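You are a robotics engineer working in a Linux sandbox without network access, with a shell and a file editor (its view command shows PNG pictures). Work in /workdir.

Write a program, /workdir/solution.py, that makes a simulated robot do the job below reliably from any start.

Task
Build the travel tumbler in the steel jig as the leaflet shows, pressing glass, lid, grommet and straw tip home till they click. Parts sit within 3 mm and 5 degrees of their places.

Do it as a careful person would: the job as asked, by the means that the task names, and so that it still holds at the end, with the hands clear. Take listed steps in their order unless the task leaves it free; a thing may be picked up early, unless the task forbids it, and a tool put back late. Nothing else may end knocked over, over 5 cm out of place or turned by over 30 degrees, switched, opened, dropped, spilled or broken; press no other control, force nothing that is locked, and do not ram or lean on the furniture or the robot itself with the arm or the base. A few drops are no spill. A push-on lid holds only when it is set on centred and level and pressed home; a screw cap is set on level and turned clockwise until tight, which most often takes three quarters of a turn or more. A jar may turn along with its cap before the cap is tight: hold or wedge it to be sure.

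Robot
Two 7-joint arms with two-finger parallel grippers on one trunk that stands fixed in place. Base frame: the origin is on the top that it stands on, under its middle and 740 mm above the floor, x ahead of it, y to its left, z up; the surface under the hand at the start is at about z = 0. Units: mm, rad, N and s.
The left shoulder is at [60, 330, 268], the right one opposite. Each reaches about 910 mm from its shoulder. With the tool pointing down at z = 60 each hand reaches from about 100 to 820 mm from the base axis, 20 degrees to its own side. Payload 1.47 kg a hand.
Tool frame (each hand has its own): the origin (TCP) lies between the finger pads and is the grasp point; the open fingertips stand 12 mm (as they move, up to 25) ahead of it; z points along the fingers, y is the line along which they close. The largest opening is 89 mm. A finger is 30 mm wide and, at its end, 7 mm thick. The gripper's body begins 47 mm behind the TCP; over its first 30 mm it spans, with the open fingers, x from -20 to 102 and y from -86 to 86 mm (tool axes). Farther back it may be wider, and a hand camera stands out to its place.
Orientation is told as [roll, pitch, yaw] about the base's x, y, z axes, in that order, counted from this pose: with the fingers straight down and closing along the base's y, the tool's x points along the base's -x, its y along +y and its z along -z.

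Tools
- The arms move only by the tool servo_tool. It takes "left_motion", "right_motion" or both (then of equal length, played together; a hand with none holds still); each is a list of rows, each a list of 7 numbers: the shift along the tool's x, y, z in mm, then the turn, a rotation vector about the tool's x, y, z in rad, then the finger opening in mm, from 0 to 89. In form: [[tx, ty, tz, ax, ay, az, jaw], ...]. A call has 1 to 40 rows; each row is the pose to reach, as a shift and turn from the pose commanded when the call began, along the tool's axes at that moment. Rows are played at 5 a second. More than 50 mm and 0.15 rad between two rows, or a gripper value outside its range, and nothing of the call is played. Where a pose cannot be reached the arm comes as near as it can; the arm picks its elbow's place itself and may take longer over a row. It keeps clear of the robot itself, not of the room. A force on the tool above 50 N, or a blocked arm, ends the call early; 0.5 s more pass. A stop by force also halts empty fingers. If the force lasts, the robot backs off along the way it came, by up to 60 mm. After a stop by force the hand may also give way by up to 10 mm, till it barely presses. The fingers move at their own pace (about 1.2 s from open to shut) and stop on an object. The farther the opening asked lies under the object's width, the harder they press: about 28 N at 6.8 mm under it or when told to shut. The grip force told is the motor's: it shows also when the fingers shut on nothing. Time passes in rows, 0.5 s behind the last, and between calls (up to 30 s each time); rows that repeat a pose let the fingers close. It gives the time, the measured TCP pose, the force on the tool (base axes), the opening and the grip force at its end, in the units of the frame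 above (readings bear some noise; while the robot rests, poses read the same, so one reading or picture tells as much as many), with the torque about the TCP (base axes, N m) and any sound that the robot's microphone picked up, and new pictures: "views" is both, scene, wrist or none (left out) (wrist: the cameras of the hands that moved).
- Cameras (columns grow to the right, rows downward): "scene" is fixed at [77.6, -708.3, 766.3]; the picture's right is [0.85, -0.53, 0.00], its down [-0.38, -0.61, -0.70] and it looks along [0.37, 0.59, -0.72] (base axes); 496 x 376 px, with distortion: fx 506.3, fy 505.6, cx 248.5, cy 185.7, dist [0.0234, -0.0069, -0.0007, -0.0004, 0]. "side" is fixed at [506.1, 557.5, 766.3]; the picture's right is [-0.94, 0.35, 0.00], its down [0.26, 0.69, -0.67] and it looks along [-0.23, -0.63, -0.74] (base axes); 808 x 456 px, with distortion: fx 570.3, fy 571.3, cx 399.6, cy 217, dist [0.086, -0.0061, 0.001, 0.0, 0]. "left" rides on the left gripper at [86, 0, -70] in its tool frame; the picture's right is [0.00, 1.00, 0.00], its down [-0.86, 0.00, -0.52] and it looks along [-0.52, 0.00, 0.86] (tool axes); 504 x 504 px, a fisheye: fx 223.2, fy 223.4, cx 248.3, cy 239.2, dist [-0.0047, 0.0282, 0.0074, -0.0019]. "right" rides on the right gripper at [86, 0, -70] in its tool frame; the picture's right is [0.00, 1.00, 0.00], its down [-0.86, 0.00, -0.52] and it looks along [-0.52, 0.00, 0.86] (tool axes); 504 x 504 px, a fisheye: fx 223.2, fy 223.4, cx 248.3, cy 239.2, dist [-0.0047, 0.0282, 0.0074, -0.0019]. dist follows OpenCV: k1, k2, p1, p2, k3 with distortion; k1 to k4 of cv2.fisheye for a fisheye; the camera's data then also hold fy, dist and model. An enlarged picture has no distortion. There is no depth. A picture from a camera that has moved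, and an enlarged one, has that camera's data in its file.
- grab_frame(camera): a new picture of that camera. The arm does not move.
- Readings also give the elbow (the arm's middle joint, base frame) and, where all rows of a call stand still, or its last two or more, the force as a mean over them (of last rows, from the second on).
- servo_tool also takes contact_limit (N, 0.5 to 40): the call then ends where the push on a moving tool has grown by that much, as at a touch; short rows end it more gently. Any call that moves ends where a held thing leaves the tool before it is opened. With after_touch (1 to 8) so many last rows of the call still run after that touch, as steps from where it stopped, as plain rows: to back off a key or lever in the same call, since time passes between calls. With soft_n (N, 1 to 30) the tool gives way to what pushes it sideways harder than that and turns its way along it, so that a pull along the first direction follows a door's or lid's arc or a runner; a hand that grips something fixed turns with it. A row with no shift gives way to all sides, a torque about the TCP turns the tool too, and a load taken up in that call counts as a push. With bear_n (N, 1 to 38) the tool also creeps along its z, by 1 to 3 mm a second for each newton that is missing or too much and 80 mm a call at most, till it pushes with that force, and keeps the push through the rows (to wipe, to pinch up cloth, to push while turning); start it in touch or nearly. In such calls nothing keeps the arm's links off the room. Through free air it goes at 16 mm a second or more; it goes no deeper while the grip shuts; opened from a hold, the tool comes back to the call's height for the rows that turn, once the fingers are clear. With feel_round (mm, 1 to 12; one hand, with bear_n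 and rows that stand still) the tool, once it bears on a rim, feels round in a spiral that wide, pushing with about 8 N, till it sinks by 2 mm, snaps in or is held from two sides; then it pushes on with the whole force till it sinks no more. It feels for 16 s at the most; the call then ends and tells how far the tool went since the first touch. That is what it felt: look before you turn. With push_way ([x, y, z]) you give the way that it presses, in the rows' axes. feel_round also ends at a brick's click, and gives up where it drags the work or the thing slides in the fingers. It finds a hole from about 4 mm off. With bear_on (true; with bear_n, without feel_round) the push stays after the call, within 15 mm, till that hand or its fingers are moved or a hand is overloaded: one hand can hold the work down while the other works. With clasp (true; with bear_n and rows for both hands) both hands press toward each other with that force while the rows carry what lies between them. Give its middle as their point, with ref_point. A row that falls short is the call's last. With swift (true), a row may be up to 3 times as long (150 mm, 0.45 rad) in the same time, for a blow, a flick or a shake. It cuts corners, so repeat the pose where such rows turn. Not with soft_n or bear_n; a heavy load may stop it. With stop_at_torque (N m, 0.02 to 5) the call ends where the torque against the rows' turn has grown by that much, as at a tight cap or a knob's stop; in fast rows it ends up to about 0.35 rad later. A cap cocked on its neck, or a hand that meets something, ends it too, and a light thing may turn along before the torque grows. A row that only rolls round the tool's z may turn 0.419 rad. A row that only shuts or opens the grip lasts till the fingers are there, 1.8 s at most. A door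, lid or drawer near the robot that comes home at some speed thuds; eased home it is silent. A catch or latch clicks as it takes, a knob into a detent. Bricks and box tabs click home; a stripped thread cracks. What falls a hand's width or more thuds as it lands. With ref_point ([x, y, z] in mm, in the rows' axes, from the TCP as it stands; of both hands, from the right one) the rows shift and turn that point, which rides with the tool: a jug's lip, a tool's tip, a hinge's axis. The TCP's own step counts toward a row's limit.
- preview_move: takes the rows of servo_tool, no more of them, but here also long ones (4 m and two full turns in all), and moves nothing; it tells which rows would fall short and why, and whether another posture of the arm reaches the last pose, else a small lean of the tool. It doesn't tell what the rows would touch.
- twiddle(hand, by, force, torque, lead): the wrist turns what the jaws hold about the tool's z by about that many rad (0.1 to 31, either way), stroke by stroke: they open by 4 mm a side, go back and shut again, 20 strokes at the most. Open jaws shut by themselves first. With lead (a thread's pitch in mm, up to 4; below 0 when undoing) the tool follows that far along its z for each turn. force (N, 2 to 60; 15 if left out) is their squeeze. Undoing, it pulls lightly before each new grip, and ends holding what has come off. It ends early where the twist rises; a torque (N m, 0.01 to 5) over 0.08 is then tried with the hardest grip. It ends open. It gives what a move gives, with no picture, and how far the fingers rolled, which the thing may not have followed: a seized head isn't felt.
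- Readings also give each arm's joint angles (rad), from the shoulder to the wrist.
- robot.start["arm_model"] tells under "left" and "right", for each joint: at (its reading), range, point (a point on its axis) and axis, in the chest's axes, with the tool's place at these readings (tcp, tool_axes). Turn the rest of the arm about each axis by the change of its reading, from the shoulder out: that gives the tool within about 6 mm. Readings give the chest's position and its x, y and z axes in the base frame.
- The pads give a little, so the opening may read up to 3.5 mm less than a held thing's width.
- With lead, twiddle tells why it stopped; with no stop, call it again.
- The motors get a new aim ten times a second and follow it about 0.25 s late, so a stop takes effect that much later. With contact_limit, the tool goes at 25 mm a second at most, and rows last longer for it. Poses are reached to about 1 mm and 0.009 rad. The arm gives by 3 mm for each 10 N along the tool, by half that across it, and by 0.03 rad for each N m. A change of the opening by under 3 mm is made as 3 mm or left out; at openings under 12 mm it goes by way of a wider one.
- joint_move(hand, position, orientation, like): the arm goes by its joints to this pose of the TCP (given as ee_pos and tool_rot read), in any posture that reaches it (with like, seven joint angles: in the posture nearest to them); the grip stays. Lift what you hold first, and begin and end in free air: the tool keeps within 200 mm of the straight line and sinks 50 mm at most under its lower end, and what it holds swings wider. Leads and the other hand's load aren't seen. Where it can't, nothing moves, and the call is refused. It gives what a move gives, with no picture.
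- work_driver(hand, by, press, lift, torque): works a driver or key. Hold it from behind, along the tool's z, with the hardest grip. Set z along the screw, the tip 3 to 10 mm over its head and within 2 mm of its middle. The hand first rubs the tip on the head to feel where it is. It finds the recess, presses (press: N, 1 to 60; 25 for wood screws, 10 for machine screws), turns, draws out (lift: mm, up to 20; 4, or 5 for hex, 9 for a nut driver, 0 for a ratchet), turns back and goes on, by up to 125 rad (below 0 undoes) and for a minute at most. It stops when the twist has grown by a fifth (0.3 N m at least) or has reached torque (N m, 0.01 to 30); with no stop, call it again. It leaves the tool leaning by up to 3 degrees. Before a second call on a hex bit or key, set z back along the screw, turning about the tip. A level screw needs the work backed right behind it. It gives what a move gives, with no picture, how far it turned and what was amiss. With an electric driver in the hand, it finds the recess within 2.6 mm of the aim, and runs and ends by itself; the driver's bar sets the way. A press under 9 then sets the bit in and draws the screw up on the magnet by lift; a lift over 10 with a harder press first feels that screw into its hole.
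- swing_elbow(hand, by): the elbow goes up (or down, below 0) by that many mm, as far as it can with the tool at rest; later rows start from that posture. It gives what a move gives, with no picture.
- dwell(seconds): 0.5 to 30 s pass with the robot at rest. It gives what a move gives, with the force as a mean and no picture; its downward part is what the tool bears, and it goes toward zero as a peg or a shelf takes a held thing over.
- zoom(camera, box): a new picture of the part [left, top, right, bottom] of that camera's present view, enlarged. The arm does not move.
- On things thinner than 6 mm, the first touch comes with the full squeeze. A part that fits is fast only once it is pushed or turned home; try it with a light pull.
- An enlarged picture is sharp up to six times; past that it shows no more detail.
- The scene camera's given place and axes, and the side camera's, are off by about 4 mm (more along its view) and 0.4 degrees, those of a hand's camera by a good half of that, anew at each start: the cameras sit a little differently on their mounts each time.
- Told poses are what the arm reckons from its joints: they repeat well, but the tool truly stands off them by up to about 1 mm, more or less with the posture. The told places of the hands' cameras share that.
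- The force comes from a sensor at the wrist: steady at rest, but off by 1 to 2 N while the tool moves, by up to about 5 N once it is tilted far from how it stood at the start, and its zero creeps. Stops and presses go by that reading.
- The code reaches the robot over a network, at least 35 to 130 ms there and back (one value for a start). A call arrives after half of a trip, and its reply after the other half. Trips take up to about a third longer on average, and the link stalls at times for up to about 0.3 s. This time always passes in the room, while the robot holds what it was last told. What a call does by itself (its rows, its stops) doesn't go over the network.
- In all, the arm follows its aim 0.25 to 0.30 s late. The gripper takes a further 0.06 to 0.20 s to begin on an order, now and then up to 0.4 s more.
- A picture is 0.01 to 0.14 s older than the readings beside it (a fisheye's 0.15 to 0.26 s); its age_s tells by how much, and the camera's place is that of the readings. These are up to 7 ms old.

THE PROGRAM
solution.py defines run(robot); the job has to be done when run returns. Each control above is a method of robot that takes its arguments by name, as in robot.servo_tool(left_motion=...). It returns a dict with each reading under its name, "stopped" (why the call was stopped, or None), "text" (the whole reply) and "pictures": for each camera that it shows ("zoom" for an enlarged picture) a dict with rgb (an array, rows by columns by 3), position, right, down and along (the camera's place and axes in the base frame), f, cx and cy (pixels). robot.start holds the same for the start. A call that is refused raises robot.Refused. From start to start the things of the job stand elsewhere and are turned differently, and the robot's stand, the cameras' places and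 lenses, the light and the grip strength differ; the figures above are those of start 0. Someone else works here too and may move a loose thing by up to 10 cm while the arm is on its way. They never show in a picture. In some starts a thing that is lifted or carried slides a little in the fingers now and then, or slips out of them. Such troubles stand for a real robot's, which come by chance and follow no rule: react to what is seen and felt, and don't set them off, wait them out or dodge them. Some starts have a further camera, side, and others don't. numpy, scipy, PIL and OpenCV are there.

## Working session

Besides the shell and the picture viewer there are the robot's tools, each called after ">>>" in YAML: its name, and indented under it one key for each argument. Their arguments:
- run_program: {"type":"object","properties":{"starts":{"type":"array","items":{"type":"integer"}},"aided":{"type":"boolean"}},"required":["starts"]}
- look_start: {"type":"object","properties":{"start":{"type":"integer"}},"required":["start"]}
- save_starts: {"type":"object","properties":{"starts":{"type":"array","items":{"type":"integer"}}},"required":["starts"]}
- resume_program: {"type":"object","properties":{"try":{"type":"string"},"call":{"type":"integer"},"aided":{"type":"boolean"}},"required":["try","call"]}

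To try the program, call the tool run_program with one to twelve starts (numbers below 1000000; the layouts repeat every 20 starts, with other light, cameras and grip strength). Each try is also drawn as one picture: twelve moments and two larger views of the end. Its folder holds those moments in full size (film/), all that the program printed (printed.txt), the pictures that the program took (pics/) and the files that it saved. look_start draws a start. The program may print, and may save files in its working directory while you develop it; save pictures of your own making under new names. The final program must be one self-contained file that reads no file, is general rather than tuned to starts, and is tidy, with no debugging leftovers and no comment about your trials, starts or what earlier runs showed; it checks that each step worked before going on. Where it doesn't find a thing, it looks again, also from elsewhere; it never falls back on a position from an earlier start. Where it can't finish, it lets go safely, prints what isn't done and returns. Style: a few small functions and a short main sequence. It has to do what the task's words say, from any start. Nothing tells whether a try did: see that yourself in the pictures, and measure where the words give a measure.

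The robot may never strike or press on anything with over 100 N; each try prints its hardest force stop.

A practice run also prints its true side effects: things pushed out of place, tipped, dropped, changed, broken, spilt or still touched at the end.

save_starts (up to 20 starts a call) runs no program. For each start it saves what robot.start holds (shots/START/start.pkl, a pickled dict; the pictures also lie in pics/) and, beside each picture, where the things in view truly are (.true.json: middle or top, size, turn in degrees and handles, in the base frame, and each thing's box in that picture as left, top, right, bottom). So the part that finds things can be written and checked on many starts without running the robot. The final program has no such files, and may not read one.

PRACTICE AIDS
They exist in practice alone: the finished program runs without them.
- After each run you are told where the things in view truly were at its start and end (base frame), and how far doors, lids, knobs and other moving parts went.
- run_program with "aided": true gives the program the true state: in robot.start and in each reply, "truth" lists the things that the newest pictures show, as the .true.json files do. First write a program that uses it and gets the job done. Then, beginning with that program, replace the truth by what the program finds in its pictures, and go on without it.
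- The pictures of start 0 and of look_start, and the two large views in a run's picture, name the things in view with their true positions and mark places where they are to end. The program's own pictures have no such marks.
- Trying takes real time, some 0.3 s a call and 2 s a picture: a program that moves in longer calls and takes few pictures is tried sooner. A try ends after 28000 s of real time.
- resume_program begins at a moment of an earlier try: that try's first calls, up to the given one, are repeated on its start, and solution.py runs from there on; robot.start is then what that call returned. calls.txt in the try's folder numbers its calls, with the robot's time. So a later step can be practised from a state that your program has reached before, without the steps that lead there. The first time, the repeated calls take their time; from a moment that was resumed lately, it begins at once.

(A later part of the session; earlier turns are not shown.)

```bash
cd /workdir; cat dev/job.py dev/tail.py
```

```text
def hand_spheres(gap):
    """The hand and wrist as spheres (x, y, z, radius) in the tool frame."""
    fingers = [(x, side * (gap / 2 + out), z, r) for side in (-1, 1) for x, out, z, r in (
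        (-10, 4, fingertips(gap) - 5, 5), (10, 4, fingertips(gap) - 5, 5), (0, 8, -12, 16), (0, 44 - gap / 4, -50, 21))]
    return np.array(fingers + [(0, 0, -72, 26), (82, 0, -72, 26), (45, 0, -95, 26)]
                    + [(0, 0, -z, 48) for z in range(120, 320, 40)])


class Cell:
    """The two hands, and where each thing on the bench was last seen."""

    def __init__(self, robot):
        self.link = Link(robot)
        self.hands = Hand(self.link, "left", 1), Hand(self.link, "right", -1)
        self.things = {}
        self.leaflet = None
        self.trays = {}
        self.built = []

    def tumbler(self):
        return [self.things[part] for part in (JIG, *self.built)]

    def clicks_due(self, part):
        return sum(step.click for step in STEPS[:STEPS.index(part) + 1])

    def clearance(self, pose, gap, held=None, ignore=()):
        """The least distance from the hand, and what it holds, to the things on the bench."""
        spheres = hand_spheres(gap)
        if held:
            spheres = np.vstack([spheres, np.pad(held.hull(), ((0, 0), (0, 1)))])
        points = pose.place + spheres[:, :3] @ pose.axes.T
        hulls = [body.hull() for part, body in self.things.items() if part not in ignore]
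        gaps = []
        for hull in [MAST] + hulls:
            middle = (hull.max(0) + hull.min(0))[:2] / 2
            beside = np.linalg.norm(points[:, :2] - middle, axis=1) - np.linalg.norm(hull[:, :2] - middle, axis=1).max()
            gaps.append(outside(beside, points[:, 2] - hull[:, 2].max()))
        if self.leaflet is not None:
            right, left = self.leaflet
            along, offsets = unit(left - right), points - (left + right) / 2
            ahead = offsets @ (np.cross(UP, along) * np.cos(LEAFLET_LEAN) + UP * np.sin(LEAFLET_LEAN)) + 8
            gaps.append(outside(ahead, np.abs(offsets @ along) - LEAFLET_WIDTH / 2, points[:, 2] - LEAFLET_HEIGHT))
        return (np.min(gaps, 0) - spheres[:, 3]).min()

    def awkwardness(self, hand, pose, gap, ignore=()):
        """How bad a pose is: near to things, near to the arm's own base or to the wrist's stop, or leaning."""
        wrist = np.linalg.norm((pose.place - 247 * pose.axes[:, 2] - hand.shoulder)[:2])
        twist = abs(hand.unwound(pose) - bearing(pose.place - hand.shoulder) - np.pi)
        return (2 * max(22 - self.clearance(pose, gap, ignore=ignore), 0) + 1.5 * max(208 - wrist, 0)
                + 200 * max(twist - 2.45, 0) + 6 * abs(wrapped(pose.yaw - hand.easy_yaw))
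                + 120 * np.linalg.norm(pose.axes[:2, 2]))

    def travel(self, hand, goal):
        """Goes up, across and down to a pose, no higher than it takes to keep clear."""
        start, ignore = hand.aim, (hand.held.part,) if hand.held else ()
        for z in np.arange(max(start.place[2], goal.place[2]), 600, 12):
            way = hand.way(start.at_height(z), goal.at_height(z), np.linspace(0, 1, 25))
            if z > 420 or min(self.clearance(pose, hand.jaw, hand.held, ignore) for pose in way) > 18:
                break
        if z > start.place[2] + 2:
            hand.go(start.at_height(z), 25)
        hand.go(goal.at_height(z))
        if z > goal.place[2] + 0.3 and hand.feel(goal, 5, 6):
            hand.nudge(20 * UP)
            raise Trouble("the hand met something on its way down")


def outside(*distances):
    """The distance to a solid from the distances to its faces; below zero inside it."""
    return np.linalg.norm(np.maximum(distances, 0), axis=0) + np.minimum(np.max(distances, 0), 0)


def lookout(hand, x, y):
    return Pose(np.array([x, y, 330.0]), pointing_down(hand.easy_yaw))


def park(cell, hand):
    cell.travel(hand, lookout(hand, 350, 480 * hand.side))


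def survey(cell):
    """Finds the leaflet, the jig and the trays from high above."""
    views = [View(hand.first_picture, hand.fix, hand.white) for hand in cell.hands]
    plan = Plan(np.array([400.0, 0, 0]), 260, 600, 2.0)
    for hand in cell.hands:
        hand.go(hand.aim.at_height(max(330, hand.aim.place[2])))
    for x, y in (350, 250), (300, 220), (400, 300):
        for hand in sorted(cell.hands, key=lambda hand: -hand.side * hand.aim.place[1]):
            hand.go(lookout(hand, x, y * hand.side))
        views += [hand.wide_view() for hand in cell.hands]
        place, score = plan.likeliest(views, JIG)
        if score > FOUND:
            cell.things[JIG] = standing(JIG, *place)
            cell.leaflet = find_leaflet(plan, views)
            cell.trays = dict(zip(cell.hands, find_trays(plan, views)))
            return
    raise Trouble("the jig is not to be seen")


def search(cell, hand, middle, parts):
    """Looks for upright parts round a place, from two sides; tells which it found."""
    views, found = [], []
    for ahead, outward in (0, 66), (80, -44):
        cell.travel(hand, lookout(hand, np.clip(middle[0] - 40, 290, 380) + ahead, middle[1] + hand.side * outward))
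        views.append(hand.close_view(middle + 135 * circle(12), middle + 110 * circle(12) + 150 * UP))
    plan = Plan(middle, 140, 140, 1.0)
    for part in parts:
        place, score = plan.likeliest(views, part)
        if score > FOUND and np.linalg.norm((place - cell.things[JIG].foot)[:2]) > JIG.radius:
            heading = loop_heading(views, place) if part.loop else 0.0
            cell.things[part] = standing(part, *place[:2], TRAY_FLOOR, heading)
            found.append(part)
    return found


def calibrate(cell, hand):
    """Finds how the hand's camera truly sits, from pictures of the jig taken all round."""
    sights = []
    for yaw, aside, z in (0, 60, 220), (-1.2, -20, 100), (1.2, 0, 200), (1.2, 20, 130), (0, 0, 90):
        jig, axes = cell.things[JIG], pointing_down(hand.easy_yaw + yaw * hand.side)
        above = max(body.top[2] for body in cell.tumbler()) - JIG.height
        cell.travel(hand, Pose(jig.foot + aside * axes[:, 1] + (z + above) * UP, axes))
        view = hand.close_view(jig.hull(10))
        seen = fit(view, jig, jig.top, [4, 4, 3, 0.003, 0.003, 0], hiders=cell.tumbler()[1:])
        if seen.match > SURE:
            sights.append((*view.told, (seen.top - view.eye) @ view.axes))

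    def misfit(state):
        errors = [(state[6:] - place - axes @ state[:3]) @ axes @ turn(state[3:6]) - seen for place, axes, seen in sights]
        return np.r_[np.ravel(errors) / 0.35, state[:3] / 2, state[3:6] / 0.004, (state[8] - JIG.height) / 0.3]

    if len(sights) < 3:
        raise Trouble("the jig does not show clearly")
    state = least_squares(misfit, np.r_[hand.fix, cell.things[JIG].top], loss="soft_l1", f_scale=2).x
    hand.fix = state[:6]
    cell.things[JIG] = standing(JIG, *state[6:8], 0)


def levelling(axis, onto=UP):
    """The least turn that lays an axis onto another."""
    normal = np.cross(unit(axis), onto)
    return turn(unit(normal) * np.arctan2(np.linalg.norm(normal), unit(axis) @ onto))


def carrying(held, axes, foot):
    """The pose, near to axes, in which the held part stands upright at foot, its loop to the right."""
    axes = levelling(axes @ held.axes[:, 2]) @ axes
    if held.part.loop:
        axes = turn((-np.pi / 2 - bearing(axes @ held.axes[:, 0])) * UP) @ axes
    return Pose(foot - axes @ held.foot, axes)


def grasp_pose(body, yaw, lean, side):
    """Where the hand takes a part: across its middle, or the ring by the wall on one side."""
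    part = body.part
    axes = levelling(UP, body.axes[:, 2]) @ pointing_down(yaw, lean)
    tips = body.at(part.height - part.grip_depth) + side * RING_PINCH * axes[:, 1]
    return Pose(tips - fingertips(part.grip_width) * axes[:, 2], axes)


def choose_grasp(cell, hand, body, shun):
    """The least awkward yaw, lean and side to take a part by, away from the yaws to shun."""
    part = body.part

    def cost(choice):
        pose = grasp_pose(body, *choice)
        total = cell.awkwardness(hand, pose, part.grip_width + 22, (part,))
        total += sum(40 * (abs(wrapped(2 * (choice[0] - yaw))) < 1) for yaw in shun)
        if part.loop:
            over_glass = carrying(pose.to_tool(body), pose.axes, cell.things[GLASS].top)
            total += cell.awkwardness(hand, over_glass, part.grip_width, (part, GLASS))
            total += 500 * (choice[2] * pose.axes[:, 1] @ body.axes[:, 0] > 0.3)
        return total

    return min(product(YAWS, (0, -0.1, 0.1, -0.2, 0.2), (-1, 1) if part.loop else (0,)), key=cost)


def measure(cell, hand, body, doubt):
    """A part's place, from an enlarged picture."""
    others = [thing for part, thing in cell.things.items() if part is not body.part]
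    hiders = [Fingers(hand.pose, hand.gap), *(thing for thing in others if np.linalg.norm(thing.foot - body.foot) < 260)]
    if body.part is STRAW and body.foot[2] < 10:
        hiders.append(standing(HOLDER, *body.foot))
    return fit(hand.close_view(body.hull(6 + 1.5 * doubt[0])), body, body.top, doubt, hiders=hiders)


def pick(cell, hand, part, shun):
    """Takes a part from where it stands, and lifts it."""
    hand.set_jaw(part.grip_width + 22)
    lean = 0.03 if part is STRAW else 0.003
    choice = choose_grasp(cell, hand, cell.things[part], shun)
    for _ in range(3):
        body = cell.things[part]
        cell.travel(hand, grasp_pose(body, *choice).shifted((part.grip_depth + 22) * UP))
        seen = measure(cell, hand, body, [4, 4, 0.5, lean, lean, 0.08 * bool(part.loop)])
        if seen.match < SURE:
            raise Trouble(f"the {part.name} is not where it was")
        cell.things[part] = seen
        if np.linalg.norm(seen.top - body.top) < 6:
            break
    pose = grasp_pose(seen, *choice)
    hand.go(pose.shifted(-(part.grip_depth + 8) * pose.axes[:, 2]))
    if hand.feel(pose, 3, 4):
        shun.append(choice[0])
        raise Trouble(f"the fingers met something beside the {part.name}")
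    hand.set_jaw(0 if part.loop else part.grip_width - 8)
    if not hand.jaw + 1.2 < hand.gap < part.grip_width + 2.5:
        raise Trouble(f"the fingers missed the {part.name}")
    held = hand.pose.to_tool(seen)
    hand.held = held.moved(EYE, [0, -choice[2] * RING_PINCH - held.at(part.height - part.grip_depth)[1], 0])
    hand.go(hand.aim.shifted(30 * seen.axes[:, 2]), 6)


def sight(cell, hand, host):
    """Measures the held part and what it goes onto, in one picture; tells how far either had moved."""
    pose, part, target = hand.pose, hand.held.part, cell.things[host]
    squash = np.diag([1, min(hand.gap / part.grip_width, 1) if part.soft else 1, 1])
    held = pose.to_base(Body(part, hand.held.foot, squash @ hand.held.axes))
    fingers = Fingers(pose, hand.gap)
    view = hand.close_view(held.hull(7), *(target.at(host.height - down) + (host.radius + 8) * circle(12) for down in (-4, 15)))
    pivot = held.at(part.height - part.grip_depth / 2)
    seen = fit(view, held, pivot, [2.5, 0.6, 3.5, 0.012, 0.06, 0.04 * bool(part.loop)], pose.axes, [fingers])
    hiders = [fingers, seen, *(body for body in cell.tumbler() if body.part is not host)]
    lean = 0.015 if host is STRAW else 0.002
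    found = fit(view, target, target.top, [2.5, 2.5, 0.5, lean, lean, 0], hiders=hiders)
    if min(seen.match, found.match) < SURE:
        return np.inf
    in_tool, before = pose.to_tool(seen), hand.held
    hand.held = Body(part, in_tool.foot, Rotation.from_matrix(np.linalg.solve(squash, in_tool.axes)).as_matrix())
    cell.things[host] = found
    return max(np.abs(hand.held.hull() - before.hull()).max(), np.linalg.norm(found.top - target.top))


def line_up(cell, hand, host):
    """Holds the part beside and above its place until a picture agrees with what the hand believes."""
    part = hand.held.part

    def cost(yaw):
        axes = turn((yaw - hand.aim.yaw) * UP) @ hand.aim.axes
        seated = carrying(hand.held, axes, cell.things[JIG].foot + part.seat * UP)
        return cell.awkwardness(hand, seated, part.grip_width + 14, (part, JIG, *cell.built))

    axes = turn((min(YAWS, key=cost) - hand.aim.yaw) * UP) @ hand.aim.axes
    for aside in 0, 0, 12, -12:
        pose = carrying(hand.held, axes, cell.things[host].top + 24 * UP)
        cell.travel(hand, pose.shifted(pointing_down(pose.yaw) @ [-0.9 * part.radius, aside, 0]))
        if sight(cell, hand, host) < 4:
            return
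    raise Trouble(f"the {part.name} and its place do not show clearly")


def bear_down(hand, zero, force, done):
    """Pushes straight down in small steps, giving way sideways, up to a force or until done."""
    for _ in range(70):
        felt = hand.force - zero
        if done() or felt[2] > force - 0.7:
            return
        aside = np.clip(0.3 * felt[:2], -1, 1)
        if hand.nudge(np.r_[aside, -np.clip((force - felt[2]) / 2, 0.8, 1.8)]):
            return


def ease_off(hand, zero):
    felt = hand.force - zero
    if felt[2] > 2:
        hand.nudge(felt[2] / 1.8 * UP)


def insert(cell, hand, part):
    """Lowers the held part into its place and lets go of it."""
    host, link = HOSTS[part], cell.link
    for miss in (0, 0), (0, 0), (1.2, 0), (-1.2, 0), (0, 1.2), (0, -1.2):
        line_up(cell, hand, host)
        mouth = cell.things[host].top + [*miss, 0]
        entry = carrying(hand.held, hand.aim.axes, mouth)
        depth = part.height - part.grip_depth if part.loop else mouth[2] - part.seat
        hand.go(entry.shifted(10 * UP))
        hand.go(entry.shifted(4 * UP))
        zero = hand.force

        def sunk():
            return mouth[2] - hand.pose.to_base(hand.held).foot[2]

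        hand.feel(entry.shifted(-(depth + 3) * UP), 2.2, 2.5)
        if sunk() < depth - 1.5:
            bear_down(hand, zero, 3 if part.soft or part.loop else 7, lambda: sunk() > depth - 1.5)
        if sunk() > min(depth - 3, 4):
            break
        hand.go(hand.aim.shifted(14 * UP))
    else:
        raise Trouble(f"the {part.name} does not go in")
    if part.click:
        bear_down(hand, zero, 0.7 * float(hand.reading("grip_force")), lambda: link.clicks >= cell.clicks_due(part))
    ease_off(hand, zero)
    cell.things[part] = hand.pose.to_base(hand.held)
    let_go(hand)
    hand.go(hand.aim.at_height(max(cell.things[part].top[2], mouth[2]) + 50), 12)


def let_go(hand):
    width, hand.held = hand.held.part.grip_width, None
    hand.set_jaw(width + 16)


def push_home(cell, hand, part):
    """Presses on a part's top with the fingertips."""
    body, link = cell.things[part], cell.link
    middle = body.top if part.click else cell.things[HOSTS[part]].top
    hand.set_jaw(part.push_gap)

    def tips_at(z):
        return Pose(np.r_[middle[:2], z + fingertips(part.push_gap)], pointing_down(hand.aim.yaw))

    hand.go(tips_at(max(body.top[2], middle[2]) + 8))
    zero = hand.force
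    hand.feel(tips_at(part.seat + part.height - 3), 2.2, 2.5)
    if part.click:
        bear_down(hand, zero, 47, lambda: link.clicks >= cell.clicks_due(part))
    else:
        bear_down(hand, zero, 10, lambda: hand.pose.place[2] < tips_at(part.seat + part.height + 0.5).place[2])
    ease_off(hand, zero)
    hand.go(hand.aim.at_height(max(body.top[2], middle[2]) + 50), 12)


def seated(cell, hand, part):
    """Looks whether a part sits in its place."""
    host, last = cell.things[HOSTS[part]], cell.things[part]
    guess = standing(part, *host.top[:2], part.seat, bearing(last.axes[:, 0]))
    seen = measure(cell, hand, guess, [0.7, 0.7, 8 if part.loop else 2.5, 0.02, 0.02, 0.06 * bool(part.loop)])
    if seen.match < SURE:
        return False
    cell.things[part] = seen
    return abs(seen.foot[2] - part.seat) < 2.2 and seen.tilt < 0.05


def install(cell, hand, part):
    """Brings one part from its tray into its place, and makes sure of it."""
    shun = []
    for _ in range(4):
        try:
            pick(cell, hand, part, shun)
            insert(cell, hand, part)
            break
        except Trouble as trouble:
            print("Trying again:", trouble)
            if hand.held and not isinstance(trouble, Slipped):
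                raise
            hand.held = None
            hand.set_jaw(part.grip_width + 22)
            hand.go(hand.aim.shifted(50 * UP), 10)
            if not search(cell, hand, cell.trays[hand], [part]):
                raise
    else:
        raise Trouble(f"the {part.name} could not be taken")
    for _ in range(3):
        if cell.link.clicks >= cell.clicks_due(part) and seated(cell, hand, part):
            cell.built.append(part)
            return
        push_home(cell, hand, part)
    raise Trouble(f"the {part.name} does not sit in its place")


def run(robot):
    cell = Cell(robot)
    try:
        survey(cell)
        for hand in cell.hands:
            park(cell, hand)
        for hand, parts in zip(cell.hands, (STEPS[:4], STEPS[4:])):
            search(cell, hand, cell.trays[hand], parts)
            calibrate(cell, hand)
            park(cell, hand)
        for hand, parts in zip(cell.hands, (STEPS[:4], STEPS[4:])):
            for part in parts:
                install(cell, hand, part)
            park(cell, hand)
    except (Trouble, robot.Refused) as trouble:
        print(f"Stopped: {trouble}. Not done:", ", ".join(part.name for part in STEPS if part not in cell.built))


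# ---- development logging (not part of the final program)
import builtins, pickle, time, functools, traceback
from PIL import Image
np.set_printoptions(precision=1, suppress=True, linewidth=250)
_S = dict(depth=0, n=0, truth={}, t0=time.process_time(), cell=None)
def log(*a):
    with open('log.txt', 'a') as f: builtins.print(' '*_S['depth'], *a, file=f)
def print(*a):
    builtins.print(*a); log('PRINT', *a)
def _short(x):
    if isinstance(x, Part): return x.name
    if isinstance(x, Hand): return x.name
    if isinstance(x, (float, np.floating)): return '%.2f' % x
    if isinstance(x, (bool, np.bool_, int)): return str(x)
    if isinstance(x, (tuple, list)): return '(' + ','.join(_short(y) for y in x) + ')'
    return ''
def _wrap(name):
    f = globals()[name]
    @functools.wraps(f)
    def g(*a, **k):
        if a and isinstance(a[0], Cell): _S['cell'] = a[0]
        log('>', name, *[s for s in map(_short, a) if s], 'call', _S['n']); _S['depth'] += 1
        try: r = f(*a, **k)
        except Exception as e:
            log('!', name, type(e).__name__, e); raise
        finally: _S['depth'] -= 1
        if r is not None and _short(r): log('<', name, _short(r))
        if name == 'calibrate': log('  fix', a[1].fix*[1, 1, 1, 1e3, 1e3, 1e3], 'jig', a[0].things[JIG].foot)
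        return r
    globals()[name] = g
for _n in 'survey search calibrate choose_grasp pick sight line_up bear_down insert push_home seated install recover put_back turn_loop stand_up turn_over find'.split():
    if _n in globals(): _wrap(_n)
_servo = Link.servo
def servo(self, **o):
    r = _servo(self, **o); R = self.readings; _S['n'] += 1
    h = 'left' if 'left_motion' in o else 'right'; rows = o[h+'_motion']
    extra = [l[:150] for l in R['text'].split('\n') if not l.startswith(('left_', 'right_', 'chest', 'time_s', 'left joints', 'right joints'))]
    extra = ' | '.join(extra).split(': the force on the tool changed')[0]
    log('.', h[0], len(rows), 't%.0f' % R['time_s'], R[h+'_ee_pos'], np.degrees(R[h+'_tool_rot']), 'F', R[h+'_ft_force'], 'gap', R[h+'_finger_gap'], R[h+'_grip_force'], extra)
    return r
Link.servo = servo
def _centre(t):
    a = np.radians(t['yaw']); return np.array(t['centre']) - 11.5*np.array([np.cos(a), np.sin(a), 0])*('ring' in t['name'])
_fit = fit
def fit(view, guess, pivot, doubt, frame=EYE, hiders=()):
    t = time.process_time(); b = _fit(view, guess, pivot, doubt, frame, hiders); t = time.process_time()-t
    T = _S['truth'].get(b.part.name.split()[-1]); c = b.at(b.part.height/2)
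    log('fit', b.part.name, 'm%.2f' % b.match, 'mid', c, 'moved', c-guess.at(b.part.height/2), 'tilt', np.degrees(unit(b.axes[:, 2])[:2]), 'head %.0f' % np.degrees(bearing(b.axes[:, 0])) if b.part.loop else '',
        *(('ERR', c-_centre(T), 'T', T['tilt'], T['yaw']) if T else ()), '#%d %.1fs' % (_S['n'], t))
    im = (255*np.clip(view.rgb/255, 0, 1)**.7).astype(np.uint8)
    for u in view.pixels(b.edges(view.eye, hiders)[0]): cv2.circle(im, tuple((u*16).astype(int)), 10, (255, 255, 0), -1, cv2.LINE_AA, 4)
    nm = 'fit%03d_%s' % (_S['n'], b.part.name.split()[-1]); Image.fromarray(im).save(nm+'.jpg', quality=88)
    d = dict(view.__dict__); d['rgb'] = d['rgb'].astype(np.float16)
    H = [('F', h.pose.place, h.pose.axes, h.gap) if isinstance(h, Fingers) else (h.part.name, h.foot, h.axes) for h in hiders]
    pickle.dump(dict(view=d, guess=(guess.part.name, guess.foot, guess.axes), pivot=pivot, doubt=doubt, frame=frame, hiders=H, truth=T, result=(b.foot, b.axes, b.match)), open(nm+'.pkl', 'wb'))
    return b
_likeliest = Plan.likeliest
def likeliest(self, views, part, *a):
    r = _likeliest(self, views, part, *a); log('likeliest', part.name, r[0], '%.2f' % r[1]); return r
Plan.likeliest = likeliest
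class _Spy:
    def __init__(s, robot): s.r = robot
    def __getattr__(s, k):
        v = getattr(s.r, k)
        if k not in ('zoom', 'grab_frame'): return v
        def g(**a):
            r = v(**a); _S['n'] += 1
            _S['truth'] = {t['name'].split()[-1]: t for t in r.get('truth', [])}
            return r
        return g
_run = run
def run(robot):
    t = time.time()
    try: _run(_Spy(robot))
    except Exception: log(traceback.format_exc()); raise
    log('END real %.0f cpu %.0f' % (time.time()-t, time.process_time()-_S['t0']), 'clicks', _S['cell'].link.clicks)
```

```bash
cd /workdir; grep -v '^ *\. ' runs/015_start2/log.txt | cut -c1-220; ls runs/015_start2 | head -100
```

```text
 > survey call 0
  likeliest jig [276.  48.   0.] 0.99
 > search left (boot,glass,cork band,carry ring) call 8
  likeliest boot [287. 234.   0.] 0.93
  likeliest glass [379. 345.   0.] 1.20
  likeliest cork band [394. 252.   0.] 1.02
  likeliest carry ring [282. 321.   0.] 1.00
 < search (boot,glass,cork band,carry ring)
 > calibrate left call 13
  fit jig m0.70 mid [278.5  49.8   9.1] moved [ 2.5  1.8 -1.9] tilt [0. 0.]  ERR [ 0.5  1.8 -1.9] T 0 -41.0 #16 0.1s
  fit jig m0.67 mid [278.6  49.4  10.2] moved [ 2.6  1.4 -0.8] tilt [0.1 0.1]  ERR [ 0.6  1.4 -0.8] T 0 -41.0 #19 0.1s
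  fit jig m0.73 mid [278.   50.3   9.4] moved [ 2.   2.3 -1.6] tilt [-0. -0.]  ERR [-0.   2.3 -1.6] T 0 -41.0 #22 0.1s
  fit jig m0.67 mid [277.8  50.2   9.6] moved [ 1.8  2.2 -1.4] tilt [-0.1 -0. ]  ERR [-0.2  2.2 -1.4] T 0 -41.0 #25 0.1s
  fit jig m0.63 mid [278.7  50.1  10.1] moved [ 2.7  2.1 -0.9] tilt [0.1 0.1]  ERR [ 0.7  2.1 -0.9] T 0 -41.0 #28 0.1s
   fix [ 0.8  0.1 -1.3 -1.  -1.1 -1.9] jig [278.1  49.7   0. ]
 > search right (lid,grommet,straw,straw tip) call 30
  likeliest lid [ 393. -158.    0.] 1.01
  likeliest grommet [ 284. -155.    0.] 1.13
  likeliest straw [ 391. -250.    0.] 0.81
  likeliest straw tip [ 282. -245.    0.] 0.86
 < search (lid,grommet,straw,straw tip)
 > calibrate right call 34
  fit jig m0.84 mid [278.2  45.6   9.1] moved [ 0.1 -4.1 -1.9] tilt [-0.1 -0.1]  ERR [ 0.2 -2.4 -1.9] T 0 -41.0 #37 0.1s
  fit jig m0.74 mid [279.7  48.3  10. ] moved [ 1.6 -1.4 -1. ] tilt [ 0.1 -0.1]  ERR [ 1.7  0.3 -1. ] T 0 -41.0 #40 0.1s
  fit jig m0.74 mid [276.   45.5   9.3] moved [-2.  -4.2 -1.7] tilt [-0. -0.]  ERR [-2.  -2.5 -1.7] T 0 -41.0 #43 0.1s
  fit jig m0.78 mid [275.9  45.8   9.8] moved [-2.1 -3.9 -1.2] tilt [-0.1 -0. ]  ERR [-2.1 -2.2 -1.2] T 0 -41.0 #46 0.1s
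  fit jig m0.75 mid [278.6  45.5   9.9] moved [ 0.6 -4.2 -1.1] tilt [-0.1 -0.1]  ERR [ 0.6 -2.5 -1.1] T 0 -41.0 #49 0.1s
   fix [-1.1 -1.  -2.2 -0.  -0.7 -0.1] jig [277.3  47.6   0. ]
 > install left boot call 51
  > pick left boot () call 51
   > choose_grasp left () call 52
   < choose_grasp (1.31,0,0)
   fit boot m0.67 mid [286.  234.9  19.7] moved [-1.   0.9  0.7] tilt [0. 0.]  ERR [0.  0.9 0.7] T 0 100.0 #56 0.2s
  > insert left boot call 60
   > line_up left jig call 60
    > sight left jig call 62
     fit boot m0.56 mid [277.7  73.5  59.2] moved [ 0.4  0.4 -0. ] tilt [-0.3 -0.1]  ERR [-0.3  1.5  0.2] T 0 114.0 #63 0.4s
     fit jig m0.77 mid [278.3  50.   11.2] moved [1.1 2.4 0.2] tilt [-0.   0.1]  ERR [0.3 2.  0.2] T 0 -41.0 #63 0.1s
    < sight 2.65
  > seated left boot call 68
   fit boot m0.68 mid [278.9  49.8  26.4] moved [ 0.6 -0.2  0.4] tilt [-0.   0.5]  ERR [-0.1  1.8  0.4] T 0 114.0 #69 0.2s
  < seated True
 > install left glass call 69
  > pick left glass () call 69
   > choose_grasp left () call 70
   < choose_grasp (1.57,0,0)
   fit glass m0.89 mid [378.8 345.4  70.4] moved [-0.2  0.4  0.4] tilt [-0.1 -0.1]  ERR [-0.2  0.4  0.4] T 0 100.0 #73 0.1s
  > insert left glass call 77
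   > line_up left boot call 77
    > sight left boot call 80
     fit glass m0.73 mid [279.2  74.6 129.2] moved [0.1 0.6 0.3] tilt [-0.  -0.1]  ERR [0.2 1.6 0.2] T 0 100.0 #81 0.4s
     fit boot m0.54 mid [278.8  49.3  26.5] moved [-0.1 -0.5  0.1] tilt [-0.   0.5]  ERR [-0.2  1.3  0.5] T 0 114.0 #81 0.1s
    < sight 0.72
   > bear_down left 7 call 84
   > bear_down left 19.46 call 86
  > push_home left glass call 93
   > bear_down left 47 call 96
  > seated left glass call 104
   fit glass m0.88 mid [279.1  49.4  81.7] moved [ 0.3 -0.   0.7] tilt [-0.1 -0.1]  ERR [0.1 1.4 0.7] T 0 100.0 #105 0.4s
  < seated True
 > install left cork band call 105
  > pick left cork band () call 105
   > choose_grasp left () call 106
   < choose_grasp (1.57,0,0)
   fit cork band m0.81 mid [394.4 253.1  26.4] moved [0.4 1.1 0.4] tilt [-0.   0.1]  ERR [0.4 1.1 0.4] T 0 100.0 #109 0.1s
  > insert left cork band call 113
   > line_up left glass call 113
    > sight left glass call 115
     fit cork band m0.64 mid [278.8  74.9 190.4] moved [ 0.3  0.  -0.1] tilt [-0.   0.2]  ERR [-0.2  0.9  0.4] T 0 100.0 #116 0.4s
     fit glass m0.72 mid [279.1  49.5  81.6] moved [ 0.   0.1 -0.1] tilt [-0.1 -0.1]  ERR [0.1 1.5 0.6] T 0 100.0 #116 0.1s
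    < sight 0.31
  > seated left cork band call 121
   fit cork band m0.90 mid [279.3  49.2  96.1] moved [ 0.2 -0.2  1.1] tilt [-0. -0.]  ERR [0.3 1.2 1.1] T 0 100.0 #122 0.2s
  < seated True
 > install left carry ring call 122
  > pick left carry ring () call 122
   > choose_grasp left () call 123
   < choose_grasp (0.79,0,-1)
   fit carry ring m0.63 mid [281.3 322.5  11.5] moved [-0.7  1.5  0.5] tilt [-0.  -0.1] head 160 ERR [-0.5  1.4  0.5] T 0 160.0 #126 0.1s
  > insert left carry ring call 130
   > line_up left glass call 130
    > sight left glass call 132
     fit carry ring m0.60 mid [254.3  60.6 175.4] moved [-0.3  1.1  0.2] tilt [-0.3  0.9] head -94 ERR [-0.5  1.1  0.4] T 1 -94.0 #133 0.4s
     fit glass m0.78 mid [279.6  49.1  81.7] moved [ 0.5 -0.3  0.1] tilt [-0.2 -0.1]  ERR [0.6 1.1 0.7] T 0 100.0 #133 0.1s
    < sight 3.65
  > seated left carry ring call 138
   fit carry ring m0.61 mid [278.7  48.6 122.6] moved [-0.7 -0.3  0.6] tilt [ 1.  -0.1] head -89 ERR [-0.1  1.2  0.6] T 0 -89.0 #139 0.2s
  < seated True
 > install right lid call 141
  > pick right lid () call 141
   > choose_grasp right () call 142
   < choose_grasp (4.71,0,0)
   fit lid m0.94 mid [ 392.3 -157.    19.3] moved [-0.7  1.   0.8] tilt [-0.1 -0. ]  ERR [-0.7 -0.   0.3] T 0 88.0 #146 0.2s
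  > insert right lid call 150
   > line_up right glass call 150
    > sight right glass call 152
     fit lid m0.84 mid [279.1  24.  183.5] moved [-0.6 -0.5 -0.1] tilt [-0.1  0.2]  ERR [-0.9 -1.   0.5] T 0 88.0 #153 0.2s
     fit glass m0.81 mid [278.1  47.4  81.9] moved [-1.5 -1.7  0.2] tilt [-0.1 -0.2]  ERR [-0.9 -0.6  0.9] T 0 100.0 #153 0.2s
    < sight 2.24
   > bear_down right 7 call 156
   > bear_down right 19.11 call 159
  > push_home right lid call 168
   > bear_down right 47 call 171
  > seated right lid call 181
   fit lid m0.88 mid [277.9  48.2 151.3] moved [-0.1  1.   0.8] tilt [0.  0.1]  ERR [-1.1 -0.8  0.3] T 0 83.0 #182 0.2s
  < seated True
 > install right grommet call 182
  > pick right grommet () call 182
   > choose_grasp right () call 183
   < choose_grasp (4.71,0,0)
   fit grommet m0.76 mid [ 282.4 -154.7   14.2] moved [-1.6  0.3 -0.3] tilt [-0.  -0.1]  ERR [-0.6 -0.7 -0.8] T 0 88.0 #186 0.1s
  > insert right grommet call 190
   > line_up right lid call 190
    > sight right lid call 192
     fit grommet m0.74 mid [277.5  38.4 199. ] moved [-0.5  0.6  1.2] tilt [-0.  -0.6]  ERR [-0.5 -0.6  1. ] T 0 90.0 #193 0.1s
     fit lid m0.87 mid [277.8  48.2 151.4] moved [-0.1 -0.1  0.1] tilt [0.  0.1]  ERR [-1.2 -0.8  0.4] T 0 83.0 #193 0.1s
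    < sight 1.39
   > bear_down right 3 call 196
   > bear_down right 13.93 call 197
  > push_home right grommet call 204
   > bear_down right 47 call 207
  > seated right grommet call 214
   fit grommet m0.85 mid [278.   48.7 164.8] moved [0.2 0.5 1.3] tilt [-0.6 -1.8]  ERR [-1.  -0.3  0.8] T 0 90.0 #215 0.1s
  < seated True
 > install right straw call 215
  > pick right straw () call 215
   > choose_grasp right () call 216
   < choose_grasp (4.71,0,0)
   fit straw m0.92 mid [ 389.8 -248.8  102.6] moved [-1.2  1.2  0.1] tilt [-0.1 -0.3]  ERR [-1.2  0.2 -0.4] T 0 88.0 #219 0.1s
  > insert right straw call 223
   > line_up right grommet call 223
    > sight right grommet call 225
     fit straw m0.73 mid [277.4  52.4 297.7] moved [-0.4  7.1  2.6] tilt [-0.2 -2.5]  ERR [-0.6  6.4  2.7] T 0 84.0 #226 0.1s
     fit grommet m0.83 mid [278.1  48.7 164.5] moved [ 0.1  0.  -0.3] tilt [-0.6 -1.7]  ERR [-0.9 -0.3  0.5] T 0 90.0 #226 0.1s
    < sight 11.37
    > sight right grommet call 228
     fit straw m0.57 mid [278.1  52.8 298.4] moved [0.2 8.  2.8] tilt [ 0.1 -2.6]  ERR [-0.9 14.8  5.4] T 3 84.0 #229 0.1s
     fit grommet m0.77 mid [277.8  49.  164.1] moved [-0.3  0.3 -0.4] tilt [-0.6 -1.7]  ERR [-1.2  0.   0.1] T 0 90.0 #229 0.1s
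    < sight 12.37
    > sight right grommet call 231
     fit straw m0.91 mid [289.5  31.3 292.9] moved [ -0.3 -13.8  -2.6] tilt [0.1 5.8]  ERR [-1.5  1.3  1.9] T 5 84.0 #232 0.1s
     fit grommet m0.82 mid [277.6  49.1 163.8] moved [-0.2  0.1 -0.4] tilt [-0.6 -1.7]  ERR [-1.4  0.1 -0.2] T 0 90.0 #232 0.1s
    < sight 23.32
    > sight right grommet call 234
     fit straw m0.80 mid [266.   44.1 293.8] moved [ 0.2 -1.1 -1.1] tilt [-0.  -0.2]  ERR [-1.   0.1  0.8] T 0 84.0 #235 0.1s
     fit grommet m0.86 mid [277.8  49.  163.7] moved [ 0.1 -0.1 -0. ] tilt [-0.6 -1.7]  ERR [-1.2 -0.  -0.3] T 0 90.0 #235 0.1s
    < sight 1.59
  > seated right straw call 241
   fit straw m0.97 mid [276.8  49.8 118.9] moved [-0.9  1.1  1.4] tilt [ 0.1 -0.3]  ERR [-1.2  0.8  0.9] T 0 84.0 #242 0.1s
  < seated True
 > install right straw tip call 242
  > pick right straw tip () call 242
   > choose_grasp right () call 243
   < choose_grasp (4.71,0,0)
   fit straw tip m0.94 mid [ 280.  -245.9   21.4] moved [-2.  -0.9  0.4] tilt [-0.  0.]  ERR [-1.   0.1  0.4] T 0 88.0 #246 0.1s
  > insert right straw tip call 250
   > line_up right straw call 250
    > sight right straw call 252
     fit straw tip m0.83 mid [276.2  42.9 256.1] moved [-0.4 -0.6  0.1] tilt [-0.3  0.4]  ERR [-0.8 -1.1  0.1] T 0 88.0 #253 0.1s
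     fit straw m1.00 mid [277.4  48.2 119.1] moved [ 0.6 -1.6  0.2] tilt [-0.1  0.3]  ERR [-0.6 -0.8  1.1] T 0 84.0 #253 0.1s
    < sight 0.70
   > bear_down right 7 call 256
   > bear_down right 13.16 call 261
  > seated right straw tip call 267
   fit straw tip m0.89 mid [277.5  48.9 220. ] moved [0.2 0.2 1. ] tilt [0.2 1.7]  ERR [-0.5 -1.1 -0. ] T 2 88.0 #268 0.1s
  < seated True
 END real 592 cpu 13 clicks 4
calls.txt
film
film.png
fit016_jig.jpg
fit016_jig.pkl
fit019_jig.jpg
fit019_jig.pkl
fit022_jig.jpg
fit022_jig.pkl
fit025_jig.jpg
fit025_jig.pkl
fit028_jig.jpg
fit028_jig.pkl
fit037_jig.jpg
fit037_jig.pkl
fit040_jig.jpg
fit040_jig.pkl
fit043_jig.jpg
fit043_jig.pkl
fit046_jig.jpg
fit046_jig.pkl
fit049_jig.jpg
fit049_jig.pkl
fit056_boot.jpg
fit056_boot.pkl
fit063_boot.jpg
fit063_boot.pkl
fit063_jig.jpg
fit063_jig.pkl
fit069_boot.jpg
fit069_boot.pkl
fit073_glass.jpg
fit073_glass.pkl
fit081_boot.jpg
fit081_boot.pkl
fit081_glass.jpg
fit081_glass.pkl
fit105_glass.jpg
fit105_glass.pkl
fit109_band.jpg
fit109_band.pkl
fit116_band.jpg
fit116_band.pkl
fit116_glass.jpg
fit116_glass.pkl
fit122_band.jpg
fit122_band.pkl
fit126_ring.jpg
fit126_ring.pkl
fit133_glass.jpg
fit133_glass.pkl
fit133_ring.jpg
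fit133_ring.pkl
fit139_ring.jpg
fit139_ring.pkl
fit146_lid.jpg
fit146_lid.pkl
fit153_glass.jpg
fit153_glass.pkl
fit153_lid.jpg
fit153_lid.pkl
fit182_lid.jpg
fit182_lid.pkl
fit186_grommet.jpg
fit186_grommet.pkl
fit193_grommet.jpg
fit193_grommet.pkl
fit193_lid.jpg
fit193_lid.pkl
fit215_grommet.jpg
fit215_grommet.pkl
fit219_straw.jpg
fit219_straw.pkl
fit226_grommet.jpg
fit226_grommet.pkl
fit226_straw.jpg
fit226_straw.pkl
fit229_grommet.jpg
fit229_grommet.pkl
fit229_straw.jpg
fit229_straw.pkl
fit232_grommet.jpg
fit232_grommet.pkl
fit232_straw.jpg
fit232_straw.pkl
fit235_grommet.jpg
fit235_grommet.pkl
fit235_straw.jpg
fit235_straw.pkl
fit242_straw.jpg
fit242_straw.pkl
fit246_tip.jpg
fit246_tip.pkl
fit253_straw.jpg
fit253_straw.pkl
fit253_tip.jpg
fit253_tip.pkl
fit268_tip.jpg
fit268_tip.pkl
log.txt
```

View /workdir/runs/015_start2/film.png

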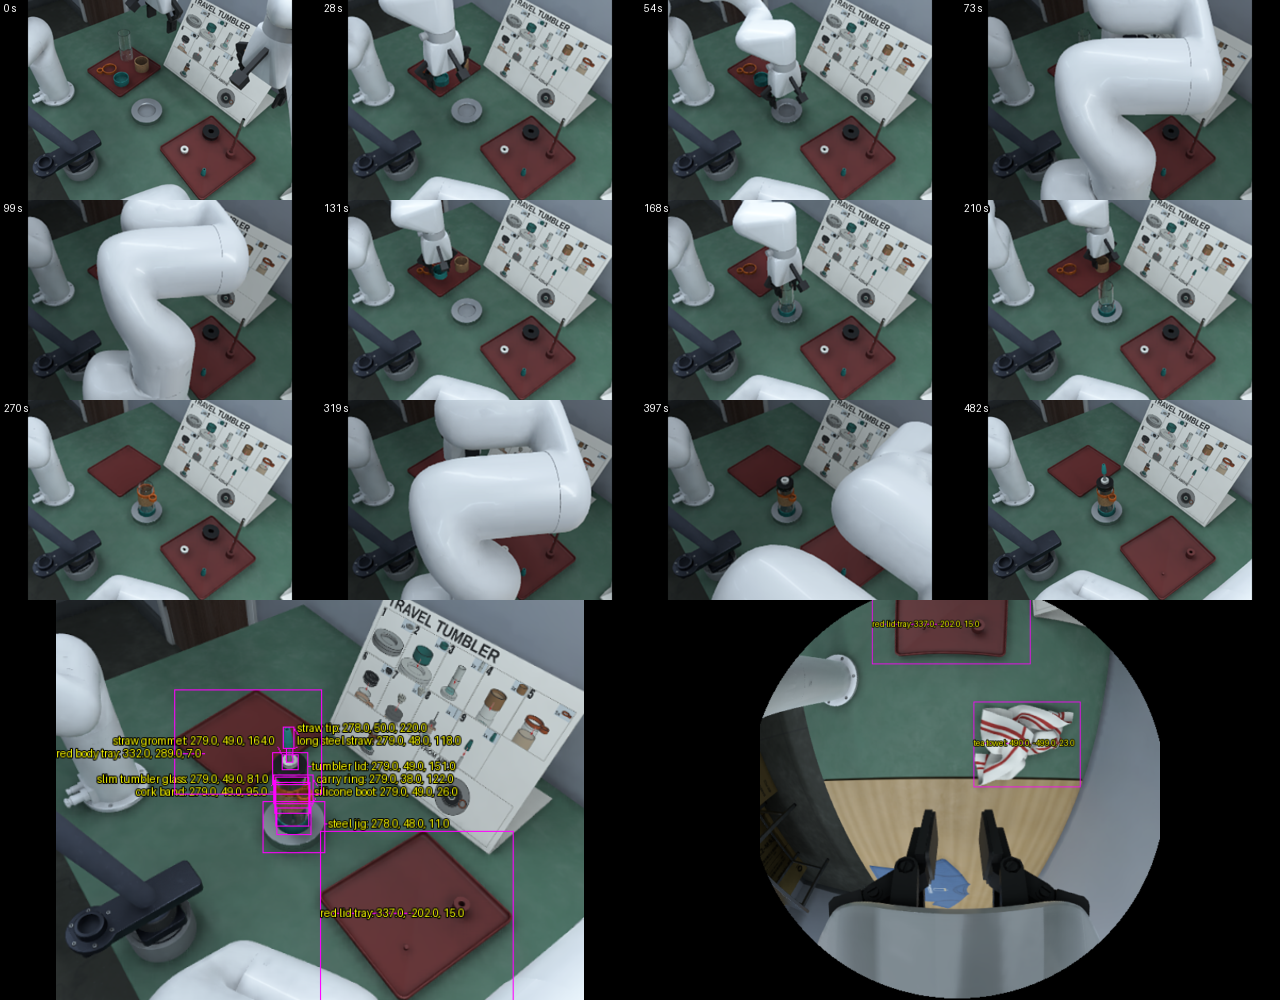

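```bash
cd /workdir; cat dev/mont.py dev/tl.py dev/seg.sh; R=runs/015_start2; python dev/mont.py tmp/m.png 3 0.9 $R/fit226_straw.jpg $R/fit232_straw.jpg $R/fit235_straw.jpg $R/fit242_straw.jpg $R/fit253_tip.jpg $R/fit268_tip.jpg
```

```text
import sys
from PIL import Image
# usage: mont.py out cols scale files...
out, cols, sc = sys.argv[1], int(sys.argv[2]), float(sys.argv[3])
ims = []
for f in sys.argv[4:]:
    rot = f.endswith('@')
    im = Image.open(f.rstrip('@')).convert('RGB')
    if rot: im = im.rotate(180)
    ims.append(im.resize((int(im.width*sc), int(im.height*sc)), Image.LANCZOS))
W, H = max(i.width for i in ims), max(i.height for i in ims)
M = Image.new('RGB', (W*cols, H*((len(ims)+cols-1)//cols)))
for j, im in enumerate(ims): M.paste(im, (j%cols*W, j//cols*H))
M.save(out)
import sys
for _f in ('vision', 'finder', 'motion'): exec(open(f'/workdir/dev/{_f}.py').read())
import json, glob, pickle, time
from PIL import Image
np.set_printoptions(precision=2, suppress=True, linewidth=200)
BY = {p.name.split()[-1]: p for p in (JIG,)+STEPS}
def loadpic(f):
    j = json.load(open(f.replace('.png', '.json'))); j = {k: np.array(v) if isinstance(v, list) else v for k, v in j.items()}
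    j['rgb'] = np.array(Image.open(f).convert('RGB')); return j
def overlay(v, b, hiders=(), N=None, zoom=1):
    im = (255*np.clip(v.rgb/255, 0, 1)**.7).astype(np.uint8); im = cv2.resize(im, None, fx=zoom, fy=zoom, interpolation=cv2.INTER_CUBIC)
    for u in v.pixels(b.edges(v.eye, hiders)[0]): cv2.circle(im, tuple((((u+.5)*zoom-.5)*16).astype(int)), 10, (255,255,0), -1, cv2.LINE_AA, 4)
    return cv2.resize(im, (N, N), interpolation=cv2.INTER_AREA) if N else im
def grid(tiles, cols, f='/workdir/tmp/a.png'):
    tiles = list(tiles)+[tiles[0]*0]*(-len(tiles) % cols)
    Image.fromarray(np.vstack([np.hstack(tiles[i:i+cols]) for i in range(0, len(tiles), cols)])).save(f)
def centre(t):
    c = np.array([*t['centre'][:2], 0.]); a = np.radians(t['yaw'])
    return c - 11.5*np.array([np.cos(a), np.sin(a), 0])*('ring' in t['name'])
def load(f):
    D = pickle.load(open(f, 'rb')); W = dict(zip(('left', 'right'), D['white']))
    return [View(p, white=W[n]) for n, p, _ in D['pics']], {k.split()[-1]: t for k, t in D['truth'].items()}
def mkview(d):
    v = View.__new__(View); v.__dict__.update(d); return v
def load(f):
    D = pickle.load(open(f, 'rb'))
    return [mkview(d) for d in D['wide']], [mkview(d) for d in D['close']], {k.split()[-1]: t for k, t in D['truth'].items()}
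# seg.sh run from-pattern to-pattern
sed -n "/$2/,/$3/p" /workdir/runs/$1/log.txt | sed -e 's/^ *//' -e 's/stopped in row/stop/' -e 's/  */ /g' -e 's/\[ /[/g' -e 's/, /,/g' | cut -c1-${4:-150}
```

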